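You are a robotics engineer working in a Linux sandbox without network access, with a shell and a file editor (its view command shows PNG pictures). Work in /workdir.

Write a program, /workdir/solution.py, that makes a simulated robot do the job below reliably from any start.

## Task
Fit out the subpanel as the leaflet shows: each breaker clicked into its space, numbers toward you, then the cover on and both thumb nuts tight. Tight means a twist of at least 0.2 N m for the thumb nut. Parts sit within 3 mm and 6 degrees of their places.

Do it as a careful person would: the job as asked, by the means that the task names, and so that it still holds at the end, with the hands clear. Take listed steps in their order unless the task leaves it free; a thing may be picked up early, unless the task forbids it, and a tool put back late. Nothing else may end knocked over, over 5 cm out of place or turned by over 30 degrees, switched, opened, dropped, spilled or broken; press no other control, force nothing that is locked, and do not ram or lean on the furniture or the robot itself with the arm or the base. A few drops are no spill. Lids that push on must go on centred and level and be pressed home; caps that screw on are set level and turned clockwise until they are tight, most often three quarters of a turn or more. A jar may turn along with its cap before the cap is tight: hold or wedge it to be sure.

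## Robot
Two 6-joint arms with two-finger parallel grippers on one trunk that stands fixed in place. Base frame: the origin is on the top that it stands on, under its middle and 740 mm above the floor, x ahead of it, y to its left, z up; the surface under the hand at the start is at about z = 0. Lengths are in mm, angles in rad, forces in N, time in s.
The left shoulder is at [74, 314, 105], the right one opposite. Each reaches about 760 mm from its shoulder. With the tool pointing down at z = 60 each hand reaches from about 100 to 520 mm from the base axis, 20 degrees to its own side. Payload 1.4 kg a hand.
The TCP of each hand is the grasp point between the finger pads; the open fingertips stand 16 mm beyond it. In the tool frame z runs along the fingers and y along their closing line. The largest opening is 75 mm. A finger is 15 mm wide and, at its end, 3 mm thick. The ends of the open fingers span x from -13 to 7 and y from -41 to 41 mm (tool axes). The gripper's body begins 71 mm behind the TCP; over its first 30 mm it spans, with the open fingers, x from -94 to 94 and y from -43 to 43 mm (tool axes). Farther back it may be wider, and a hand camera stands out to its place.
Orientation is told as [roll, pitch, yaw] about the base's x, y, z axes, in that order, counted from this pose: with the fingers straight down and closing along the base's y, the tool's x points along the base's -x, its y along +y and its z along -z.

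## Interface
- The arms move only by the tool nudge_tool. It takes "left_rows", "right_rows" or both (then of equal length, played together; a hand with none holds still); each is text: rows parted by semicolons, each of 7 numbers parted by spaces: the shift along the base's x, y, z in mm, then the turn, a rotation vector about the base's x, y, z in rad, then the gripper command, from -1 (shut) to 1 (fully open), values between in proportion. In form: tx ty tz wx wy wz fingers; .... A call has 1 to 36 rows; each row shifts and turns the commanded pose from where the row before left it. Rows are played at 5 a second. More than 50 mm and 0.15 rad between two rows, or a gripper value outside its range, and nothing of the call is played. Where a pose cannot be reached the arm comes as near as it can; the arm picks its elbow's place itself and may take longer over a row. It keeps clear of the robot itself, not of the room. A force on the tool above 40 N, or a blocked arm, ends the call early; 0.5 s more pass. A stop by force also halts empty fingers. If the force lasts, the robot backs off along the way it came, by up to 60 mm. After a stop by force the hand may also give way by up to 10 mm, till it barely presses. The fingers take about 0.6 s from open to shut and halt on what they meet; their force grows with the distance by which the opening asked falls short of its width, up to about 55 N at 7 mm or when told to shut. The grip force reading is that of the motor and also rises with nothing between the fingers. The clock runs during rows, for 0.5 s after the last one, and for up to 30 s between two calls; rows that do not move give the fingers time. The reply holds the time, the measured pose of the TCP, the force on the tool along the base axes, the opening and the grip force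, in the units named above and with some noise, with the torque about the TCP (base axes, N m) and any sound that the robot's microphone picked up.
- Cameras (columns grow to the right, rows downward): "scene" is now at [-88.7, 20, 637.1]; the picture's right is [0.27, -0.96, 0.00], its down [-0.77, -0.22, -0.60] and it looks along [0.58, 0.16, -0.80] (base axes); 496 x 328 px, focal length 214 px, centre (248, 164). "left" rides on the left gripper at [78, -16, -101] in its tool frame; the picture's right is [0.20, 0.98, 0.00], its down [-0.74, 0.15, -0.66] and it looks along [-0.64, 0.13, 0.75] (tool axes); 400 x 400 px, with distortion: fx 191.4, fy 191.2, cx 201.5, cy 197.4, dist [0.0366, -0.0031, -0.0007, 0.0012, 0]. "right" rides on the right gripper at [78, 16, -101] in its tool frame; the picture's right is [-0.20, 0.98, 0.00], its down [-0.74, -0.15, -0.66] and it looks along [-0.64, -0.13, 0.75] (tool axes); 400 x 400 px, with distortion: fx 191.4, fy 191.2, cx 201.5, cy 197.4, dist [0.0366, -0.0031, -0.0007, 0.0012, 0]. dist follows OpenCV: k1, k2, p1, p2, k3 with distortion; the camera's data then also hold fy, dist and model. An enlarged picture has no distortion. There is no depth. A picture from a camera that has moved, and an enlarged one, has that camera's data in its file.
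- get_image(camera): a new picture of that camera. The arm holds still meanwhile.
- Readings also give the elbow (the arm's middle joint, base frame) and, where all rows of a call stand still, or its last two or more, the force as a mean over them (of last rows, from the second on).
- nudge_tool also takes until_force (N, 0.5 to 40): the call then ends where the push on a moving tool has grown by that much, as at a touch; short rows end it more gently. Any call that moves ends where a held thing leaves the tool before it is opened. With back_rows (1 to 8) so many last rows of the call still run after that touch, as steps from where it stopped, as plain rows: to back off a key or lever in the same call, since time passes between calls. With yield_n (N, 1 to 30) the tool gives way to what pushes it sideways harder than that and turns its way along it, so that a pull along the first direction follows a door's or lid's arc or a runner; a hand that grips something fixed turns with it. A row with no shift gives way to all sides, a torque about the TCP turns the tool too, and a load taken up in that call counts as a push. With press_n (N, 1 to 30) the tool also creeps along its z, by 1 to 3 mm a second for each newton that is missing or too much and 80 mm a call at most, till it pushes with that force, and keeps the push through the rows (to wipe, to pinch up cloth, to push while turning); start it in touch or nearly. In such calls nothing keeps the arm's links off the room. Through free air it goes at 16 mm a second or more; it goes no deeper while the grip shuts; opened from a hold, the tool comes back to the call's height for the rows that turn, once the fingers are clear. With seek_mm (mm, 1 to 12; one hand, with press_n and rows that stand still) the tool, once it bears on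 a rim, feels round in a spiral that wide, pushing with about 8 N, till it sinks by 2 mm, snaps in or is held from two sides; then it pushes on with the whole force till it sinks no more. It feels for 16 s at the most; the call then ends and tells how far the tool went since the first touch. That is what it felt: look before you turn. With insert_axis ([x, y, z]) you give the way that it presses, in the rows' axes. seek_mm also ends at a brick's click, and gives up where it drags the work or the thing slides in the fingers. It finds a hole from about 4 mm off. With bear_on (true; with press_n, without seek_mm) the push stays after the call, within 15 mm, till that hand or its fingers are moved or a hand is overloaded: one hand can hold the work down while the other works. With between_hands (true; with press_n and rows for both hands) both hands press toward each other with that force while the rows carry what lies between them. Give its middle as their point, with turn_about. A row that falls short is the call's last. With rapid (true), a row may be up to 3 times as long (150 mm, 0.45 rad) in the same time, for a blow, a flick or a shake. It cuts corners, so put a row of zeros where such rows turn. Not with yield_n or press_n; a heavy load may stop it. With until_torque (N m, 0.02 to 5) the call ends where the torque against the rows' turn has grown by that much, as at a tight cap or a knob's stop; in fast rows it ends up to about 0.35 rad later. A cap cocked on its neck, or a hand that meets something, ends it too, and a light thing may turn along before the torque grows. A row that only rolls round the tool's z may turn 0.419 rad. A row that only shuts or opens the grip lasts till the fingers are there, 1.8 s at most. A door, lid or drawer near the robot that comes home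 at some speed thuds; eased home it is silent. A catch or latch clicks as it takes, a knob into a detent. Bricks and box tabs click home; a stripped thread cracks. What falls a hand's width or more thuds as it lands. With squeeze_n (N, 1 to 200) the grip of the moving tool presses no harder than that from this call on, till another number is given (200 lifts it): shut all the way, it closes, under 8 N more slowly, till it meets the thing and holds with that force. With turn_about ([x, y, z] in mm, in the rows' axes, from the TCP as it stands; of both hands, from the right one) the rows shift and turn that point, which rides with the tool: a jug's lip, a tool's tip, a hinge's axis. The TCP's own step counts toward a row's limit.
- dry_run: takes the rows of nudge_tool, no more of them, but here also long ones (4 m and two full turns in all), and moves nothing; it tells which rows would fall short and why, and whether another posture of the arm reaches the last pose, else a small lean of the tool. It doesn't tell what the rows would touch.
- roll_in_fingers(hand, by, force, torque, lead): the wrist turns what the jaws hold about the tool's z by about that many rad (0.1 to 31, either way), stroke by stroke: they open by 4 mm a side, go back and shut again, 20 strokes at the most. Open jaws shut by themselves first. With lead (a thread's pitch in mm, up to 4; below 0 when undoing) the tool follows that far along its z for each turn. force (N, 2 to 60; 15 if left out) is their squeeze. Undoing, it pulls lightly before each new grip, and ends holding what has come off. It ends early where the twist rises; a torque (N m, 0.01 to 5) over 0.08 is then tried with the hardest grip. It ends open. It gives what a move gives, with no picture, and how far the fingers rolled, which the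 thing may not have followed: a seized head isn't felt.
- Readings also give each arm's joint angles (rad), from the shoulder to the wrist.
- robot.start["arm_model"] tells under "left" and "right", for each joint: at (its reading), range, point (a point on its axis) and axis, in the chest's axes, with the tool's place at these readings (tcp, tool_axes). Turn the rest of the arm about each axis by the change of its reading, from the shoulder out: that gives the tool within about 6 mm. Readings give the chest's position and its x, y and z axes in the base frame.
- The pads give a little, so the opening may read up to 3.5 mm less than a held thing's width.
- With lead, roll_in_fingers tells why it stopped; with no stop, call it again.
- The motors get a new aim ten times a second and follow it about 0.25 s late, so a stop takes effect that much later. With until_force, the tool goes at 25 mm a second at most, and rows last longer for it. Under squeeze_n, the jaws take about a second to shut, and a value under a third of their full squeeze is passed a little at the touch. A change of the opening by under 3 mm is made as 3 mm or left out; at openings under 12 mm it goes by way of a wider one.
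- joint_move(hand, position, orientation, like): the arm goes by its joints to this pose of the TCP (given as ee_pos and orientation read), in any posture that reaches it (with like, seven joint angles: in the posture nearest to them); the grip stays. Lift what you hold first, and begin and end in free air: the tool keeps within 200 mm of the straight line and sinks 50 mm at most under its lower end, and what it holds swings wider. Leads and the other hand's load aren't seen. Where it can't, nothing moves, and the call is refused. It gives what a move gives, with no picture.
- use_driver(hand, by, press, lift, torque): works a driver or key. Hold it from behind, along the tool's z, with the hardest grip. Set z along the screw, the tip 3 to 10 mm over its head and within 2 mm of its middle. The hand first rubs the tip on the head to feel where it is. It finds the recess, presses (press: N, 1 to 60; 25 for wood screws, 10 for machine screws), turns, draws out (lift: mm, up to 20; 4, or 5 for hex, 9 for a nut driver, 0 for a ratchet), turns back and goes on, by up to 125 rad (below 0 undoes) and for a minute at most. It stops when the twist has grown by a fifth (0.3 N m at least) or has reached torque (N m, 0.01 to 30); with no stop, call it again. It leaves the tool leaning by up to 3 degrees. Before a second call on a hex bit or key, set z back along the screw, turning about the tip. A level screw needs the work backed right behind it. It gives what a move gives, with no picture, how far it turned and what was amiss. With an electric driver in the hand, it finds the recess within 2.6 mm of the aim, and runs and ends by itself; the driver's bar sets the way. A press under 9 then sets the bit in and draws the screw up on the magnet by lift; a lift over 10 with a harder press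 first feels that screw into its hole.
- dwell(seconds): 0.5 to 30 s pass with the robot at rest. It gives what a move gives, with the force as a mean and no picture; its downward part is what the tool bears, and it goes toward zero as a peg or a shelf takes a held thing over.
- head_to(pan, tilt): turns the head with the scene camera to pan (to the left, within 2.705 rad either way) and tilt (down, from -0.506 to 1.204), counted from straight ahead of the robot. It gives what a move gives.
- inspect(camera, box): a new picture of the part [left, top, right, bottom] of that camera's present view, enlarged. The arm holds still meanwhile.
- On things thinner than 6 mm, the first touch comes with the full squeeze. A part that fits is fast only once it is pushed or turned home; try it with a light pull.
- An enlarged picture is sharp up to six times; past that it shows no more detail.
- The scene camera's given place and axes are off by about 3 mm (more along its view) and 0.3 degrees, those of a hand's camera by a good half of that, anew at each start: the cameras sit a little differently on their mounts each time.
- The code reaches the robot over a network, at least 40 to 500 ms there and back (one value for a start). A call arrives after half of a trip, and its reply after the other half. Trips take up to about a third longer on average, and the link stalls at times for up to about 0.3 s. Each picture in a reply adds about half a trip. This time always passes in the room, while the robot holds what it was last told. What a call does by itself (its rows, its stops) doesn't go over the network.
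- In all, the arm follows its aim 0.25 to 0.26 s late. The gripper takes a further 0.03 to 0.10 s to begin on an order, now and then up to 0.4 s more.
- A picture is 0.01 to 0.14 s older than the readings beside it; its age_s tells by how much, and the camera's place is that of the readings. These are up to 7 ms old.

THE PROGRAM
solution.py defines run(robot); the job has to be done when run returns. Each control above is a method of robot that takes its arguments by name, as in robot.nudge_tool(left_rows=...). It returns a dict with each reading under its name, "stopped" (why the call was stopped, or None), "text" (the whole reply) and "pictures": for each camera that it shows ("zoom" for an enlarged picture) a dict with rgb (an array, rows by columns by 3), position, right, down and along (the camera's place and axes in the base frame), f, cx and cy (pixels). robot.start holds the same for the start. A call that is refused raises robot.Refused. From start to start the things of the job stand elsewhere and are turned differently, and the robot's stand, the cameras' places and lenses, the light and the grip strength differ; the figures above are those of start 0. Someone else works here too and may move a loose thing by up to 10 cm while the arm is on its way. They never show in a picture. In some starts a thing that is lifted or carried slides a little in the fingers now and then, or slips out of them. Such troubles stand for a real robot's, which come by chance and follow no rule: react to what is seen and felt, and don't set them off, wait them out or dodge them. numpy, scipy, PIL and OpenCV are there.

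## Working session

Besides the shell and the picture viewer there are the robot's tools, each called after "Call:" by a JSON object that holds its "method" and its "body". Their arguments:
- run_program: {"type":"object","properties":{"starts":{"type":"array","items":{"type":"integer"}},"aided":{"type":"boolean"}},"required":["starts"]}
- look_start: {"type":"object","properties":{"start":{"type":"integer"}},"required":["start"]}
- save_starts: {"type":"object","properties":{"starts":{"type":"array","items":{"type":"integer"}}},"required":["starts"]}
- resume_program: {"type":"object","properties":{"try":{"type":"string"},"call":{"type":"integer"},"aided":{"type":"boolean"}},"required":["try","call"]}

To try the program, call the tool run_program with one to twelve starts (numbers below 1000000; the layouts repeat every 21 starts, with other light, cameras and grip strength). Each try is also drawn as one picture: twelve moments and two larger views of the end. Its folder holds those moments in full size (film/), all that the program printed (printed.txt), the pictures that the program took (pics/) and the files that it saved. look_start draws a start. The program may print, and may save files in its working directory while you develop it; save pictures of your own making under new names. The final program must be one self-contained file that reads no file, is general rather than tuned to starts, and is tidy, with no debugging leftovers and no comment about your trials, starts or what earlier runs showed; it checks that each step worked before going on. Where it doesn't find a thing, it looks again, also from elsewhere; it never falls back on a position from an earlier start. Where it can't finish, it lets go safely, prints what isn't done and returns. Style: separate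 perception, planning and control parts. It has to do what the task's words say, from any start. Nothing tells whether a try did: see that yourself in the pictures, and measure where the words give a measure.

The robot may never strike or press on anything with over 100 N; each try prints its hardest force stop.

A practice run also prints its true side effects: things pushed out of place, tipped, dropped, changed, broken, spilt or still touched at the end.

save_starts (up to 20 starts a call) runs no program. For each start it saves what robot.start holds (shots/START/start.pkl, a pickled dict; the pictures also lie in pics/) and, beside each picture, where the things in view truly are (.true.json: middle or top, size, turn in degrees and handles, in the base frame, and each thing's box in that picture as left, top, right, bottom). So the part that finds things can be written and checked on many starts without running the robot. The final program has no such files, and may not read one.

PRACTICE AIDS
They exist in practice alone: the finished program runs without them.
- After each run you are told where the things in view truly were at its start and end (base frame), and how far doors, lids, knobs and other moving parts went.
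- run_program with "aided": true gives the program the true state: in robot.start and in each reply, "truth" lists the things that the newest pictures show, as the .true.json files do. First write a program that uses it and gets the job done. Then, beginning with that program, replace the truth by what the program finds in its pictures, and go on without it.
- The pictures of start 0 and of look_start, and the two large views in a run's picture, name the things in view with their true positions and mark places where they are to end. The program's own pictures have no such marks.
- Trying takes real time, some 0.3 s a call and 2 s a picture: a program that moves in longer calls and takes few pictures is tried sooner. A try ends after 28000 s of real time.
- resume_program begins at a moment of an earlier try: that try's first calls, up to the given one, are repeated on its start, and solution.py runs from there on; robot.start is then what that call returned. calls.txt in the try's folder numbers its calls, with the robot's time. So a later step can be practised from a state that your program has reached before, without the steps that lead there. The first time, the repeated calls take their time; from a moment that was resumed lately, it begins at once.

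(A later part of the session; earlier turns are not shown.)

```bash
cd /workdir && cat src/job.py | head -300
```

```text
from functools import partial
SPACES = [("green", 1.5), ("red", 3), ("blue", 4), ("white", 5), ("red", 6), ("yellow", 7), ("blue", 8)]
WEIGHTS = {"cover": 3.0, "nut": 0.3, "green": 1.5}


def raised(T, height):
    return pose(None, UP * height) @ T


class Hand:
    """Takes, carries and puts down things with the working arm."""

    def __init__(self, arm, eyes, planner):
        self.arm, self.eyes, self.planner = arm, eyes, planner
        self.thing, self.grip, self.held, self.origin = None, None, None, None

    def follow(self, path, **options):
        if path is None:
            raise Trouble("no way for the arm")
        arrived = self.arm.follow(path, **options)
        if self.thing is not None:
            self.thing.T = self.arm.pose() @ self.held
        if not arrived:
            raise Trouble("the arm was stopped")

    def note_loss(self):
        """If the held thing has left the fingers, have it sought from where that happened."""
        arm = self.arm
        if self.thing is not None and arm.gap < arm.least_gap:
            self.thing.T = arm.pose() @ self.held
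            self.eyes.lose(self.thing)
            self.thing, arm.load, arm.least_gap = None, None, -1.0

    def go(self, T, speed=35.0):
        """Go to a tool pose round everything that is in the way, leaning if the reach demands it."""
        arm, goal = self.arm, self.planner.reach(T)
        load = None if self.thing is None else (self.thing.kind, self.held)
        ways = (self.planner.route(arm.q, goal, max(arm.gap, arm.opening), load, [self.thing], room)
                for room in ((22, 10) if goal is not None else ()))
        arm.drag += 0.5 * (Arm.DRAG - arm.drag)
        self.follow(next((way for way in ways if way is not None), None), speed=speed)

    def slide(self, T, speed=10.0, **options):
        """Go straight to a tool pose."""
        self.follow(None if T is None else self.arm.line(T), speed=speed, **options)

    def rise(self, height=55.0):
        """Go straight up as far as the reach allows, then on by leaning."""
        start = self.arm.pose()
        for first in (height, 25.0, 12.0, 0.0):
            path, top = self.arm.line(raised(start, first)), self.planner.above(start, height)
            if path is not None:
                return self.follow(path + ([] if top is None or first == height else [self.arm.solve(top)[0]]), speed=12)

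    def let_go(self, wider=16.0):
        """Ease off and open the fingers."""
        arm = self.arm
        self.thing, arm.load, arm.least_gap = None, None, -1.0
        arm.follow([arm.q], rest=0)
        arm.open_to(min(max(arm.gap + wider, 38), FULL_GAP), 2)

    def approach(self, thing, tool):
        """Look at a thing from above the pose in which the tool is to meet it. Gives its pose as seen."""
        self.go(self.planner.above(tool, 55))
        seen = self.eyes.look_at(thing)
        if seen is None:
            raise Trouble(f"the {thing.kind} is no longer where it was")
        return seen

    def grasp(self, thing, grip, seen):
        arm, tool = self.arm, seen @ grip.T
        near = backed(tool, 28) if arm.line(backed(tool, 28)) else self.planner.above(tool, 28)
        self.slide(near, speed=15)
        arm.settle(near, PAD, tolerance=1.5, tries=2)
        self.slide(backed(tool, 4), speed=8)
        arm.settle(backed(tool, 4), PAD, tolerance=1.1, tries=3)
        for _ in range(2):
            self.slide(tool, speed=5)
            miss = apply(tool, PAD) - apply(arm.pose(), PAD)
            print("grasp", thing.kind, miss, arm.force)  #D
            if miss[2] > -6.5:
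                break
        else:
            raise Trouble("the fingers came down on something")
        self.origin = thing.T
        self.close(thing, grip, seen)
        self.rise(40)
        print("lifted", arm.gap, arm.force, 'lag', (arm.command - arm.motor - arm.sag(arm.q)) * 1000)  #D
        self.see_load(spread(2, 2) if grip.steady else spread(3, [4, 4, 12]))

    def close(self, thing, grip, seen):
        """Shut the fingers on a thing that lies at the pose seen."""
        arm = self.arm
        arm.open_to(0, 2)
        if abs(arm.gap - grip.width) > (3.5 if grip.steady else 9):
            print("gap", arm.gap)  #D
            arm.open_to(grip.opening)
            raise Trouble("the grip missed")
        held = inv(arm.pose()) @ seen @ grip.T @ inv(grip.held)
        held[1, 3] = inv(grip.held)[1, 3]
        self.thing, self.grip, self.held = thing, grip, held
        arm.load, arm.least_gap = (WEIGHTS.get(thing.kind, 0.8), apply(held, [0, 0, 10])), 0.5 * grip.width

    def holds_well(self, sunk=7.0):
        """Whether the thing still lies in the fingers about as it was meant to, or at most so much lower."""
        off = apply(inv(self.held), PAD) - apply(self.grip.held, PAD)
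        print("  off", off, dg(twist_between(self.grip.held, inv(self.held)))[3:])  #D
        turned = np.linalg.norm(twist_between(self.grip.held, inv(self.held))[3:])
        return self.thing.kind == "nut" or turned < 0.3 and (self.thing.kind == "cover" or off[0] > -3.5 and off[2] < sunk)

    def lower(self, seat, beyond):
        """Lower the held thing gently onto a seat. Gives how far off the seat it came to rest."""
        self.slide(raised(seat, -beyond) @ inv(self.held), speed=6)
        miss = twist_between(seat, self.thing.T)
        print("  down", dg(miss), self.arm.force)  #D
        return miss

    def press_home(self, seat, grip, aside, latched):
        """Press a breaker down by its shoulders, so far aside of its middle, until so many breakers are latched.
        It takes only when it stands straight, so the last pushes rock it."""
        arm = self.arm
        tip = np.array([np.clip(-1 - 60 * grip.T[2, 0], -7, 5), 0, 17.5])
        tool = seat @ pose(None, (aside - apply(grip.T, tip)[0], 0, 0)) @ grip.T
        self.slide(raised(tool, 3), speed=5)
        arm.settle(raised(tool, 3), tip, tolerance=1.2, tries=2)
        self.slide(raised(tool, -3), speed=5)
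        for down, across in ((15, -0.5), (21, -0.5), (27, -0.5), (29, -3), (29, 3), (33, 0), (33, -5), (33, 5)):
            if arm.snaps - arm.pops < latched or down == 15:
                arm.press(seat[:3, :3] @ [across, 0, -down], tip, 3)
                print("  press", down, across, apply(inv(seat) @ arm.pose(), tip), arm.force)  #D
        for down in (10, 0):
            arm.press(-down * UP, tip, 2)

    def twist(self, path, torque, push):
        """Turn the gripped nut along a stroke. Gives whether it stood firm against this torque three times running."""
        arm, firm, slow = self.arm, 0, True
        for _ in range(12):
            start = arm.roll()
            ahead = [q for q in path if arm.roll(q) > start + 0.03]
            if len(ahead) < 3 or arm.gap < 20 or firm == 3:
                break
            arm.follow(ahead[:3] if slow else ahead, speed=7 if slow else 15, rest=0,
                       until_torque=torque if slow else 0.2, push=(-push * UP, PAD))
            slow = "torque" in arm.halt
            firm = firm + 1 if slow and arm.roll() - start < 0.15 else 0
        return firm == 3

    def tighten(self, nut, seat):
        """Turn a nut clockwise, stroke by stroke, until it is down on its seat and stands firm."""
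        arm, planner = self.arm, self.planner
        grip, turns = max(((grip, planner.stroke(nut, seat, grip.T, 44)) for grip in TWISTING), key=lambda way: len(way[1]) // 4)
        if len(turns) < 8:
            raise Trouble("the nut can't be turned from here")
        if np.linalg.norm(apply(arm.pose(), PAD) - apply(seat @ grip.T, PAD)) > 15:
            arm.open_to(44, 1)
            self.go(planner.above(turns[-1] @ grip.T, 30))
        at, turned, firm, jams = raised(seat, nut.T[2, 3] - seat[2, 3]), 0.0, False, 0

        def stroke():
            return [arm.solve(pose(None, (at[:3, 3] - seat[:3, 3]) * [1, 1, 0]) @ T @ grip.T)[0] for T in turns]

        def grasp_at(q):
            arm.settle(arm.pose(q), PAD, tolerance=2.0, tries=2)
            arm.open_to(0, 2)
            return abs(arm.gap - grip.width) < 3.5

        for count in range(int(60 / (0.1 * len(turns)))):
            self.follow([q for q in stroke()[::-1] if arm.roll(q) < arm.roll()] or stroke()[:1])
            if count % 3 == 0 or firm:
                at = self.eyes.look_at_nut(nut, raised(seat, max(at[2, 3] - seat[2, 3] - turned / (2 * np.pi), 0)))
                if at is None:
                    self.eyes.lose(nut)
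                    raise Trouble("the nut isn't on its stud")
                nut.T, turned = raised(seat, at[2, 3] - seat[2, 3]), 0.0
                print("  height %.1f" % (at[2, 3] - seat[2, 3]))  #D
            if firm and at[2, 3] < seat[2, 3] + 2.5:
                nut.T = seat
                return self.rise(45)
            if firm:
                jams, firm = jams + 1, False
                if jams > 2:
                    raise Trouble("the nut jams above its seat")
                for _ in range(jams):
                    self.follow(stroke())
                    if grasp_at(stroke()[-1]):
                        arm.follow(stroke()[::-1], speed=15, push=(2 * UP, PAD))
                    self.let_go(44 - arm.gap)
            if grasp_at(stroke()[0]):
                start, loose = arm.roll(), count >= 3 and at[2, 3] > seat[2, 3] + THREAD_Z - TIGHT_Z - 0.8
                firm = self.twist(stroke(), 0.33 if count * len(turns) < 450 else 0.24, 5.0 * loose)
                turned += arm.roll() - start
                print("  stroke", count, "%.1f" % turned, firm, arm.gap, apply(inv(seat) @ arm.pose(), PAD))  #D
            self.let_go(44 - arm.gap)
        raise Trouble("the nut doesn't come tight")

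    def see_load(self, cov, view=None):
        """Measure how the thing lies in the fingers."""
        view = view or self.eyes.view_of(self.thing)
        around = carried(cov, inv(pose(None, apply(inv(self.held), PAD))))
        held = self.eyes.in_hand(view, self.thing, self.held, around)
        if held is None:
            held = self.eyes.in_hand(view, self.thing, self.held, 9 * around)
        if held is not None:
            self.held = held
        self.thing.T = self.arm.pose() @ self.held

    def put_down(self, spot):
        arm, thing = self.arm, self.thing
        self.go(self.planner.above(spot @ inv(self.held), 25))
        self.see_load(spread(1.5, 2))
        tool = spot @ inv(self.held)
        self.slide(raised(tool, 8))
        arm.settle(raised(tool, 8), self.held[:3, 3], tolerance=2, tries=2)
        self.slide(raised(tool, -4), speed=5)
        thing.T, thing.doubt, thing.failed = spot, 4.0, []
        thing.seen_at(arm.pose() @ self.held, 4.0)
        self.let_go()
        self.rise()

    def drag(self, cover):
        """Hook the shut fingers into the cover's slot and draw it nearer."""
        arm, plan = self.arm, self.planner.drag_for(cover)
        if plan is not None:
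            arm.open_to(0, 1)
            self.approach(cover, plan[0])
            plan = self.planner.drag_for(cover)
        if plan is None:
            raise Trouble("the cover is out of reach")
        tool, shift = plan
        tip, way = FINGERTIP[(FINGERTIP @ tool[2, :3]).argmin()], unit(shift)
        point = apply(inv(cover.T) @ tool, tip)[:2] * [1.1, 0]
        print("drag", apply(inv(cover.T) @ tool, tip), shift, np.arccos(-tool[2, 2]), tool[2, :2])  #D
        self.go(raised(tool, 34))
        arm.settle(raised(tool, 26), tip, tolerance=2.0, tries=3)
        self.slide(raised(tool, -3), speed=6)
        start = arm.pose()
        print("  hooked", apply(inv(cover.T) @ start, tip), arm.force)  #D
        self.follow(arm.line(pose(None, shift) @ tool, tool), speed=9, push=(2 * way - 3 * UP, tip))
        went = np.linalg.norm(arm.pose()[:2, 3] - start[:2, 3])
        print("  dragged", went, arm.force, apply(arm.pose(), tip)[2])  #D
        cover.T, cover.doubt = dragged(cover.T, point, way[:2], went - 10)[-1], 16.0
        self.slide(pose(None, 3 * UP - 8 * way) @ arm.pose())
        self.rise(70)
        if self.eyes.look_at(cover) is None:
            raise Trouble("the cover isn't where it was drawn to")

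    def put_away(self):
        """Put the held thing down wherever there is room for it."""
        found = self.planner.spot_for(self.thing, [(self.grip, inv(self.held))], GRIPS[self.thing.kind][:60], yaw_of(self.origin))
        self.put_down(self.origin if found is None else found[1])

    def choose(self, thing, goal):
        """The next move toward holding a thing, stretching the arm only if nothing else will do. None: drag it."""
        for self.arm.least_bend in (Arm.EASY_BEND, Arm.STRETCHED):
            move = self.planner.next_move(thing, goal)
            if move is not None or thing.kind == "cover" and self.planner.drag_for(thing) is not None:
                return move
        for other in self.eyes.things:
            other.failed = []
        idle = self.planner.idle
        if np.linalg.norm(thing.T[:3, 3] - idle.kin.base) < 380:
            idle.park(1.3 if idle.q[0] > -1 else 0.4)
            self.planner.note_robot()
        self.eyes.lose(thing)
        raise Trouble(f"the {thing.kind} is out of reach")

    def take(self, thing, goal):
        """Get a thing into a grip with which it can be set at its goal, moving it or its neighbours first if need be."""
        planner, looked, seen = self.planner, None, None
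        if self.thing is not None:
            self.put_away()
        for _ in range(16):
            if thing not in self.eyes.things:
                raise Trouble(f"the {thing.kind} is no longer where it was")
            move = self.choose(thing, goal)
            if move is None:
                self.drag(thing)
                continue
            item, grip, spot = move
            tool = item.T @ grip.T
            print("move", item.kind, desc(grip), None if spot is None else spot[:3, 3], "!" * (self.arm.least_bend < 0.1))  #D
            offset = twist_between(planner.above(tool, 55), self.arm.pose())
            if self.arm.opening != grip.opening:
                self.arm.open_to(grip.opening, 1)
            if looked is item and not grip.is_like(item.aim, 0.22):
                item.failed.append(item.aim)
            item.aim = None
            item.failed.append(grip)
            if looked is not item or np.linalg.norm(offset[:3]) > 20 or np.linalg.norm(offset[3:]) > 0.25:
                looked, seen = item, self.approach(item, tool)
                item.aim = item.failed.pop()
                continue
            back = None if item.propped else item.T
            self.grasp(item, grip, seen)
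            if spot is None and self.holds_well():
                return
            spot, looked = back if spot is None else spot, None
            if spot is not None and planner.allows(spot @ inv(self.held), grip.opening, planner.obstacles([item])):
                self.put_down(spot)
            else:
```

```bash
cd /workdir && cat src/job.py | tail -n +301
```

```text
                self.put_away()
        raise Trouble(f"no good grip on the {thing.kind}")


class Job:
    """The steps of the leaflet, each checked before the next."""

    def __init__(self, robot):
        self.robot, self.arms = robot, [Arm(robot, side) for side in ("left", "right")]
        self.eyes = Eyes(robot, self.arms)
        self.hand, self.planner, self.done = None, None, 0

    @property
    def arm(self):
        return self.arms[0]

    @property
    def panel(self):
        return self.eyes.all("panel")[0]

    def prepare(self):
        """Find everything, choose the arm, and teach it its errors over the panel."""
        eyes = self.eyes
        views = eyes.survey()
        if not eyes.all("panel") or not eyes.all("leaflet"):
            raise Trouble("the panel or its leaflet isn't in sight")
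        self.arms.sort(key=lambda arm: np.linalg.norm(arm.kin.base - self.panel.T[:3, 3]))
        self.arms[1].park()
        self.planner = Planner(*self.arms, eyes.things)
        feet = [arm.kin.base[:2] for arm in self.arms]
        self.planner.table = table_outline(views, feet + [np.zeros(2)] + [thing.T[:2, 3] for thing in eyes.things])
        eyes.area = WITHIN_REACH & (self.planner.on_table(GRID) > -30)
        self.hand = Hand(self.arm, eyes, self.planner)
        self.arm.open_to(66, 1)
        for x, lean in ((-30, 0.3), (60, 0.0)):
            tools = [self.panel.T @ flat_pose(0, 0, turn) @ pose(None, (x, 0, 0)) @ Grip(0, lean, 125, 0).T for turn in (0, np.pi)]
            self.hand.go(max(tools, key=lambda T: self.arm.solve(T)[1] + 9 * (self.planner.reach(T) is not None)))
            if eyes.sight_panel(eyes.hand_view()) is None:
                raise Trouble("the hand's camera doesn't see the panel")
        if eyes.missing():
            eyes.survey()

    def view_from_above(self, point, roll=0.0):
        """A picture of a point of the table from the hand above it, or None if the hand can't get there."""
        base, eyes = self.arm.kin.base, self.eyes
        heading = rot(UP * (np.arctan2(*(point - base)[1::-1]) + roll))
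        out = (point - base) * [1, 1, 0] - 60 * heading[:, 0]
        tool = pose(heading @ TOOL_DOWN, base + unit(out) * np.clip(np.linalg.norm(out), 230, 520) + UP * 170)
        q = self.planner.reach(tool)
        if q is None or self.planner.clearance(q, FULL_GAP, self.planner.obstacles())[0] < 15:
            return None
        try:
            self.hand.go(tool)
        except Trouble:
            return None
        view = eyes.hand_view()
        if np.linalg.norm(point[:2] - self.panel.T[:2, 3]) < 250:
            eyes.sight_panel(view)
        keep_zoom(eyes, point)  #D
        return view

    def seek(self, kind, last):
        """Look from three sides at a place for a thing that may lie there at any tilt, and again at what seems to be it."""
        eyes = self.eyes
        self.arm.open_to(FULL_GAP, 1)
        for again in (False, True):
            point = apply(last, MIDDLES[kind])
            views = [self.view_from_above(point, roll) for roll in ((1.0, -0.7, 0.2) if again else (-1.2, 1.2, 0.0))]
            views = [view for view in views if view is not None]
            last, trust = eyes.pick_out(views, kind, last) if views else (last, 0.0)
            if trust < 0.35 or trust > 0.68 and np.linalg.norm((apply(last, MIDDLES[kind]) - point)[:2]) < 70:
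                break
        if trust > 0.55:
            eyes.look_at(eyes.add_fallen(kind, last))
        else:
            eyes.look_round(eyes.hand_view())

    def search(self, kind):
        """Seek what has left its place; then look all over the table until a thing of this kind is free."""
        eyes = self.eyes
        for _ in range(4):
            if eyes.gone:
                self.seek(eyes.gone[0].kind, eyes.gone[0].T)
                eyes.gone.pop(0)
        places = apply(self.panel.T, [(x, y, 0) for x in (0, 250, -250, 430, -430) for y in (0, -190, 170)])
        for count, place in enumerate(places[self.planner.on_table(places[:, :2]) > 20]):
            if count % 5 == 0 and all(thing.fitted for thing in eyes.all(kind)):
                eyes.survey()
            if any(not thing.fitted for thing in eyes.all(kind)):
                return
            self.seek(kind, pose(None, place))
        raise Trouble(f"no {kind} is in sight")

    def fetch(self, kind, place):
        """Take a loose thing of a kind, to be set at a place in the panel: one that lies on it, or else the nearest."""
        self.search(kind)
        thing = min((thing for thing in self.eyes.all(kind) if not thing.fitted),
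                    key=lambda thing: (not thing.propped, np.linalg.norm(thing.T[:3, 3] - self.arm.kin.base)))
        self.hand.take(thing, self.panel.T @ place)
        return thing

    def sight(self, points=None):
        """Measure the panel and the held thing in one picture. Gives the panel's pose as the hand sees it."""
        hand = self.hand
        view = self.eyes.hand_view(None if points is None else apply(self.panel.T, points), 10)
        seen = self.eyes.sight_panel(view, hand.thing)
        if seen is None:
            self.eyes.track_panel()
            raise Trouble("the panel isn't where it was")
        if hand.thing is not None:
            hand.see_load(spread(1, 1.2), view)
        return seen

    def align(self, place, points=None, tolerance=0.8):
        """Bring the held thing to a pose over the panel, looking as often as needed. Gives the panel's pose as seen."""
        hand, seen = self.hand, self.sight(points)
        for _ in range(3):
            self.arm.settle(seen @ place @ inv(hand.held), hand.held[:3, 3], tolerance=0.8 * tolerance, tries=5)
            seen = self.sight(points)
            miss = twist_between(seen @ place, self.arm.pose() @ hand.held)
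            print("  aligned", dg(miss))  #D
            if np.abs(miss[:2]).max() < tolerance:
                break
        return seen

    def fit_breaker(self, colour, space):
        hand, arm = self.hand, self.arm
        place = pose(None, ((space - 4.5) * PITCH, 0, SEAT_Z))
        breaker = self.fetch(colour, place)
        aside = pose(None, (min(space - 1.5, 1) * 11, 0, 0))
        hand.go(raised(self.panel.T @ aside @ place, 88) @ inv(hand.held))
        hand.go(raised(self.sight() @ aside @ place, 28) @ inv(hand.held), speed=15)
        region = apply(place, [(x, y, z) for x in (-45, 45) for y in (-66, 66) for z in (0, 80)])
        for _ in range(4):
            seat = self.align(raised(place, 20), region) @ place
            if not hand.holds_well(20):
                raise Trouble("it has slid in the fingers")
            snaps, pops = arm.snaps, arm.pops
            if hand.lower(seat, 3)[2] < 5:
                grip = hand.grip
                hand.let_go(7)
                hand.press_home(seat, grip, 0 if colour == "green" else -4, snaps - pops + 1)
                if arm.snaps > snaps:
                    break
                hand.slide(raised(seat @ grip.T, 2), speed=5)
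                arm.settle(raised(seat @ grip.T, 1), PAD, tolerance=1.0)
                hand.close(breaker, grip, seat)
            hand.slide(raised(seat, 24) @ inv(hand.held))
        else:
            raise Trouble(f"the {colour} breaker doesn't click into its space")
        breaker.T, breaker.fitted = self.panel.T @ place, True
        hand.rise(45)
        self.press_loose_breakers(grip)

    def press_loose_breakers(self, grip):
        """If a catch was heard to let go, press on the fitted breakers until it takes hold again."""
        hand, arm = self.hand, self.arm
        fitted = sorted((thing for thing in self.eyes.things if thing.fitted and thing.kind in PAINT),
                        key=lambda thing: -apply(inv(self.panel.T), thing.T[:3, 3])[0])
        for breaker in fitted:
            tool = self.planner.above(breaker.T @ grip.T, 35)
            if arm.snaps - arm.pops < len(fitted) and tool is not None:
                hand.go(tool)
                seat = self.sight() @ inv(self.panel.T) @ breaker.T
                arm.settle(raised(seat @ grip.T, 20), PAD, tolerance=1.0)
                hand.press_home(seat, grip, 0, len(fitted))
                hand.rise(45)
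        arm.snaps, arm.pops = len(fitted), 0

    def fit_cover(self):
        hand, arm = self.hand, self.arm
        place = pose(None, (0, 0, RIM_Z))
        cover = self.fetch("cover", place)
        mark(self, "cover_in_hand")  #D
        hand.go(raised(self.panel.T @ place, 45) @ inv(hand.held), speed=20)
        for x, y in ((0, 0), (0, 0), (1.3, 0), (-1.3, 0), (0, 1.3), (0, -1.3)):
            seat = self.align(pose(None, (x, y, 26)) @ place, tolerance=0.7) @ pose(None, (x, y, 0)) @ place
            miss = hand.lower(seat, 5)
            if miss[2] < 6 and np.abs(miss[3:5]).max() < 0.03:
                break
            hand.slide(raised(seat, 28) @ inv(hand.held))
        else:
            raise Trouble("the cover doesn't go over its studs")
        hand.let_go()
        cover.T = self.panel.T @ place
        hand.rise(45)
        cover.fitted = True
        self.sight()

    def start_nut(self, stud):
        """Set a nut on a stud and turn it under a light push till the thread takes it. Gives the nut."""
        hand, arm, eyes = self.hand, self.arm, self.eyes
        nut = self.fetch("nut", flat_pose(*stud, 0, THREAD_Z))
        mark(self, "nut_in_hand")  #D
        hover = self.planner.stroke(nut, self.panel.T @ flat_pose(*stud, 0, STUD_Z + 15), inv(hand.held), 25)
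        if not hover:
            raise Trouble("the stud is out of reach")
        place = flat_pose(*stud, yaw_of(inv(self.panel.T) @ hover[len(hover) // 8]))
        hand.go(raised(self.panel.T @ place, STUD_Z + 28) @ inv(hand.held))
        for x, y in ((0, 0), (0, 0), (1.5, 0), (-1.5, 0), (0, 1.5), (0, -1.5)):
            foot = self.align(raised(place, STUD_Z + 14), tolerance=1.5) @ place
            view = eyes.hand_view(apply(foot, [(0, 0, TIGHT_Z), (0, 0, STUD_Z + 35)]), 12)
            hand.see_load(spread([1, 1, 0.5], 0.7), view)
            foot = eyes.sight_stud(view, foot, nut)
            aim = foot @ pose(None, (x, y, 0))
            arm.settle(raised(aim, STUD_Z + 5) @ inv(hand.held), hand.held[:3, 3], tolerance=0.6, tries=4)
            hand.lower(raised(aim, THREAD_Z), 0)
            turns = self.planner.stroke(nut, raised(aim, THREAD_Z), inv(hand.held), 25)
            path = [q for q in (arm.solve(T @ inv(hand.held))[0] for T in turns) if arm.roll(q) > arm.roll() + 0.05]
            hand.follow(path or [arm.q], push=(-4 * UP, hand.held[:3, 3]))
            miss = apply(inv(raised(foot, THREAD_Z)), nut.T[:3, 3])
            print("  started", miss)  #D
            if np.linalg.norm(miss[:2]) < 6 and miss[2] < 3:
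                hand.let_go(19)
                nut.T, nut.fitted = self.panel.T @ flat_pose(*stud, 0, THREAD_Z), True
                return nut
            hand.rise(20)
            hand.go(raised(self.panel.T @ place, STUD_Z + 20) @ inv(hand.held))
        raise Trouble("the nut doesn't go onto its stud")

    def fit_nut(self, stud):
        seat = self.panel.T @ flat_pose(*stud, 0, TIGHT_Z)
        on = [nut for nut in self.eyes.all("nut") if nut.fitted and np.linalg.norm(nut.T[:2, 3] - seat[:2, 3]) < 20]
        nut = on[0] if on else self.start_nut(stud)
        mark(self, "nut_started")  #D
        self.hand.tighten(nut, self.panel.T @ flat_pose(*stud, 0, TIGHT_Z))

    def steps(self):
        yield "finding the parts", self.prepare
        for colour, space in SPACES:
            yield f"the {colour} breaker in space {int(space)}", partial(self.fit_breaker, colour, space)
        yield "the cover", self.fit_cover
        for name, stud in zip(("first", "second"), STUDS):
            yield f"the {name} thumb nut", partial(self.fit_nut, stud)

    def recover(self):
        """Get back to an empty hand in free air."""
        hand = self.hand
        for attempt in range(3 if hand is not None else 0):
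            try:
                hand.note_loss()
                if attempt == 0:
                    hand.rise(40)
                if hand.thing is not None:
                    hand.put_away()
                return
            except (Trouble, self.robot.Refused) as trouble:
                print(f"Trouble with freeing the hand: {trouble}.")

    def attempt(self, name, step):
        """Try a step a few times. Gives whether it worked."""
        for _ in range(9):
            try:
                print("=== %s  t=%.0f" % (name, self.arm.reply["time_s"]))  #D
                step()
                return True
            except (Trouble, self.robot.Refused) as trouble:
                print(f"Trouble with {name}: {trouble}.")
                self.recover()
        return False

    def withdraw(self):
        """Leave the hand open and high above the table."""
        if self.hand is not None:
            try:
                self.hand.note_loss()
                if self.hand.thing is not None:
                    self.hand.slide(raised(self.arm.pose(), -self.hand.thing.T[2, 3]), speed=5, until_force=10)
            except Trouble:
                pass
            self.hand.let_go()
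            self.attempt("clearing the hand", lambda: self.hand.rise(90))

    def carry_out(self):
        steps = list(self.steps())
        while self.done < len(steps) and self.attempt(*steps[self.done]):
            self.done += 1
            mark(self, "step%d" % self.done)  #D
        self.withdraw()
        print("Not done: " + ", ".join(name for name, _ in steps[self.done:]) + "." if steps[self.done:] else "Done.")


def run(robot):
    Job(robot).carry_out()
```

```bash
cd /workdir && cat t5.py t9.py drop.py build.sh show.sh; cat src/harness.py src/dbg.py
```

```text
from dev import *
import time
names={'kitchen subpanel':'panel','panel cover':'cover','thumb nut':'nut','subpanel leaflet':'leaflet'}
class Th:
    def __init__(s,k,T): s.kind,s.T,s.fitted,s.failed=k,T,False,[]
class R: pass
ORDER=[("green",1.5),("red",3),("blue",4),("white",5),("red",6),("yellow",7),("blue",8)]
def setup(s):
    r=R(); r.start=pickle.load(open(f'shots/{s}/start.pkl','rb'))
    th=[Thing(names.get(k,k.split()[0]),T,3) for k,v in truth(s).items() for T in v]; P=th[0].T
    arms=sorted([Arm(r,x) for x in('left','right')],key=lambda a:np.linalg.norm(a.kin.base-P[:3,3]))
    arms[1].q=np.array([-0.7,-1.0,1.7,1.3,np.pi/2,0]); arm=arms[0]; pl=Planner(arm,arms[1],th)
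    v=View(r.start['pictures']['scene']); v.shades=shades(v.blurred(.7))
    pl.table=table_outline([v],[t.T[:2,3] for t in th]+[(60,300),(60,-300),(0,0)])
    return arm,pl,th,P
def desc(g):
    z=g.T[:3,2]; y=g.held[:3,1]; sk=np.linalg.norm(rotvec(g.T[:3,:3]@g.held[:3,:3].T))
    return ('A' if abs(y[1])>.7 else 'B')+f'{np.arccos(-z[2])*np.sign(-g.T[2,0]):.1f}'+(f's{sk:.1f}' if sk>.01 else '')
if __name__=='__main__':
  for s in [int(a) for a in sys.argv[1:]] or [s for s in range(20) if s!=16]:
    t0=time.time(); arm,pl,th,P=setup(s)
    jobs=[(k,pose(None,((n-4.5)*PITCH,0,SEAT_Z))) for k,n in ORDER]+[('cover',pose(None,(0,0,RIM_Z)))]+[('nut',pose(None,(x,y,77))) for x,y in STUDS]
    out=[]
    for k,L in jobs:
        t=min((t for t in th if t.kind==k and not t.fitted),key=lambda t:np.linalg.norm(arm.kin.base-t.T[:3,3])); G=P@L; o=k[:3]
        for i in range(6):
            for arm.least_bend in (Arm.EASY_BEND,Arm.STRETCHED):
                m=pl.next_move(t,G); d=m is None and k=='cover' and pl.drag_for(t)
                if m or d: break
            if arm.least_bend<.1: o+=' !'
            if d:
                T,sh=d; pt=apply(inv(t.T)@T,[0,0,17])[:2]; L_=np.linalg.norm(sh); t.T=dragged(t.T,pt*[1.25,0],sh[:2]/L_,L_-10)[-1]; o+=f' drag{L_:.0f}/{np.arccos(-T[2,2]):.1f}'; continue
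            if m is None: o+=' ???'; break
            o+=' '+('' if m[0] is t else m[0].kind[:3]+':')+desc(m[1])
            if m[2] is None: break
            m[0].T=m[2]
        out.append(o); t.T=G; t.fitted=True
    print(s,f'{time.time()-t0:.0f}s','|'.join(out),flush=True)
from t5 import *
def drawmap(pl,th,extra=()):
    im=np.full((600,600,3),255,np.uint8)
    f=lambda p:np.round(np.c_[380-np.asarray(p)[:,1]*.45,500-np.asarray(p)[:,0]*.45]).astype(np.int32)
    g=GRID[::3,::3].reshape(-1,2); 
    for p in f(g[pl.on_table(g)>0]): cv2.circle(im,tuple(p),1,(220,200,170),-1)
    for sol,T in pl.fixed+[(HULLS[t.kind],t.T) for t in th]:
        for s in sol: cv2.polylines(im,[cv2.convexHull(f(apply(T,s.vertices)))],True,(0,0,0))
    for T,k in extra: cv2.polylines(im,[cv2.convexHull(f(apply(T,HULLS[k][0].vertices)))],True,(255,0,0))
    return im
if __name__=='__main__':
    ims=[]
    for s in sys.argv[1:]:
        arm,pl,th,P=setup(int(s))
        th[:]=[t for t in th if t.kind not in PAINT]; t=th[1]; ex=[]; T0=t.T
        for i in range(4):
            t0=time.time(); m=pl.next_move(t,P@pose(None,(0,0,RIM_Z)))
            if m: break
            d=pl.drag_for(t); T,sh=d; pt=apply(inv(t.T)@T,[0,0,17])[:2]; L_=np.linalg.norm(sh); print(s,pt,sh,time.time()-t0); t.T=dragged(t.T,pt*[1.1,0],sh[:2]/L_,L_-10)[-1]; ex.append((t.T,'cover'))
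        t.T=T0
        ims.append(drawmap(pl,th,ex))
    Image.fromarray(np.hstack(ims)).save('pics/m.png')
RNG = np.random.default_rng(int(__import__('time').time() * 1000) % 2**31)
DROPS = {}
RATE = {"nut": 1 / 300, "cover": 1 / 300}
plain_send = Arm.send
def dropping_send(self, commands, **options):
    job = JOB[0]
    if self.least_gap > 0 and DROPS.get(job.done, 0) < (2 if job.done > 6 else 1):
        at = self.kin.forward(np.array([self.command] + list(commands)))[:, :3, 3]
        hit = np.flatnonzero(RNG.uniform(size=len(commands)) < np.linalg.norm(np.diff(at, axis=0), axis=1) * RATE.get(job.hand.thing.kind, 1 / 900))
        if len(hit):
            k = hit[0]
            DROPS[job.done] = DROPS.get(job.done, 0) + 1
            least, self.least_gap = self.least_gap, -1
            if k: plain_send(self, commands[:k])
            self.opening = min(self.gap + 12, 75); plain_send(self, (list(commands[k:]) + list(commands[-1:]))[:2])
            print("DROP", job.hand.thing.kind, (self.pose() @ job.hand.held)[:3, 3])
            T = self.pose()
            path = self.line(raised(T, 25))
            if path: self.follow(path)
            self.opening, self.least_gap = 0, least
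            plain_send(self, [self.command] * 6)
            self.gap = 0; raise Trouble("it slipped out of the fingers")
    return plain_send(self, commands, **options)
Arm.send = dropping_send
def no_tighten(self, nut, seat): self.rise(45)
Hand.tighten = no_tighten
#!/bin/bash
# ./build.sh [state.pkl] [exp.py]
cd /workdir; cat src/kin.py src/dbg.py src/cam.py src/fit.py src/models.py src/find.py src/fallen.py src/eyes.py src/plan.py src/arm.py src/job.py src/harness.py > solution.py
for f in "$@"; do case $f in *.pkl) echo "RESUME = '$(base64 -w0 $f)'" >> solution.py;; *) cat $f >> solution.py;; esac; done
python3 -c "import solution"
#!/bin/bash
# show.sh rundir [from-line]
tail -n +${2:-1} runs/$1/log.txt | grep "^===\|DROP\|TRUE\|fallen\|Trouble\|^move\|^drag\|hooked\|dragged\|Traceback\|gone\|Error\|REPLY.*stop\|REPLY.*reach" | cut -c1-${W:-200} | uniq


# ---- development harness ----
import pickle, base64, zlib, traceback
RESUME = None
EXPERIMENT = None
class Counted:
    def __init__(self, robot, start, n):
        self._r, self.start, self.n, self.Refused = robot, start, n, robot.Refused
    def __getattr__(self, name):
        f = getattr(self._r, name)
        def call(**kw):
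            reply = f(**kw)
            self.n += 1
            self.t = reply.get("time_s")
            for t in reply.get("truth") or []: TRUTH.append((self.n, t))
            return reply
        return call
ARM_KEYS = "errors errors_cov q command opening drag load snaps pops least_gap".split()
def mark(job, name):
    r = job.eyes.robot
    if not isinstance(r, Counted): return
    h = job.hand
    st = dict(n=r.n, start={k: v for k, v in r.start.items() if k != 'pictures'}, done=job.done, side=job.arm.side, table=job.planner.table,
              things=[dict(t.__dict__, failed=[], aim=None) for t in job.eyes.things],
              gone=[dict(t.__dict__, failed=[], aim=None) for t in job.eyes.gone],
              arms={a.side: {k: getattr(a, k) for k in ARM_KEYS} for a in job.arms},
              hand=None if h.thing is None else (job.eyes.things.index(h.thing), dict(h.grip.__dict__), h.held, h.origin))
    st['start']['pictures'] = {k: dict(v, rgb=np.zeros(v['rgb'].shape, np.uint8)) for k, v in r.start['pictures'].items()}
    open(f"state_{name}_{r.n}.pkl", "wb").write(zlib.compress(pickle.dumps(st)))
def restore(robot, st):
    job = Job(Counted(robot, st['start'], st['n']))
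    job.arms.sort(key=lambda a: a.side != st['side'])
    for d in st['things']:
        t = Thing(d['kind'], d['T'], d['doubt']); t.__dict__.update(d); job.eyes.things.append(t)
    for d in st.get('gone', []):
        t = Thing(d['kind'], d['T'], d['doubt']); job.eyes.gone.append(t)
    for a in job.arms:
        a.__dict__.update(st['arms'][a.side]); a.read(robot.start)
    job.planner = Planner(*job.arms, job.eyes.things); job.planner.table = st['table']
    job.hand = Hand(job.arm, job.eyes, job.planner); job.done = st['done']
    if st['hand']:
        i, g, held, *o = st['hand']; h = job.hand
        h.thing, h.held = job.eyes.things[i], held; h.origin = o[0] if o else h.thing.T
        h.grip = Grip(0, 0, 0, 0); h.grip.__dict__.update(g if isinstance(g, dict) else GRIPS[h.thing.kind][0].__dict__)
    job.eyes.area = WITHIN_REACH & (job.planner.on_table(GRID) > -30)
    return job
def run(robot):
    job = Job(Counted(robot, robot.start, 0)) if RESUME is None else restore(robot, pickle.loads(zlib.decompress(base64.b64decode(RESUME))))
    JOB.append(job)
    try:
        job.carry_out() if EXPERIMENT is None else EXPERIMENT(job)
    except Exception:
        print(traceback.format_exc())
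np.set_printoptions(precision=1,suppress=True,linewidth=160)
def dg(t): return np.r_[t[:3],np.degrees(t[3:])]
def odd(reply):
    return {k:v for k,v in reply.items() if not k.startswith(('left_','right_','chest','head','left j','right j')) and k not in('text','pictures','truth','time_s','arm_model','age_s','camera','stops so far') and not k.startswith("stopped in") and v != "" and v is not None}
def desc(g):
    z=g.T[:3,2]; y=g.held[:3,1]; sk=np.linalg.norm(rotvec(g.T[:3,:3]@g.held[:3,:3].T))
    return ('A' if abs(y[1])>.7 else 'C' if abs(y[2])>.7 else 'B')+f'{np.arccos(np.clip(-z[2],-1,1))*np.sign(-g.T[2,0]):.1f}'+(f's{sk:.1f}' if sk>.01 else '')
LOG = []
import builtins, pickle, zlib
TRUTH, JOB, ZOOMS, FILE = [], [], [], []
def print(*a, **k):
    if not JOB: return builtins.print(*a, **k)
    if not FILE: FILE.append(open("log.txt", "w", buffering=1))
    builtins.print(*a, **k, file=FILE[0])
    if str(a[0]).startswith(("Done", "Not done", "Traceback")): builtins.print(str(a[0])[-300:])
def pack(v): return dict(rgb=v.rgb, T=v.T, f=v.f, centre=v.centre, dist=v.dist, robot=[([(s.vertices, s.colour) for s in ss], T) for ss, T in v.robot])
def keep_zoom(eyes, point):
    if TRUTH: ZOOMS.append(eyes.hand_view(point * [1, 1, 0] + np.array([[0, 0, 0], [0, 0, 90]]), 70))
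def keep(eyes, views, kind, last):
    if not JOB: return
    n = eyes.robot.n
    true = {tuple(t["centre"]): t for m, t in TRUTH if m > n - 8 and kind in t["name"]}
    print("TRUE", n, kind, "last", last[:3, 3], [(t["centre"], t["yaw"], t["tilt"]) for t in true.values()])
    mark(JOB[0], "seek")
    open(f"seek_{n}_{kind}.pkl", "wb").write(zlib.compress(pickle.dumps(dict(views=[pack(v) for v in views], zooms=[pack(v) for v in ZOOMS], kind=kind, last=last, true=list(true.values()), things=[(t.kind, t.T) for t in eyes.things]))))
    ZOOMS.clear()
```

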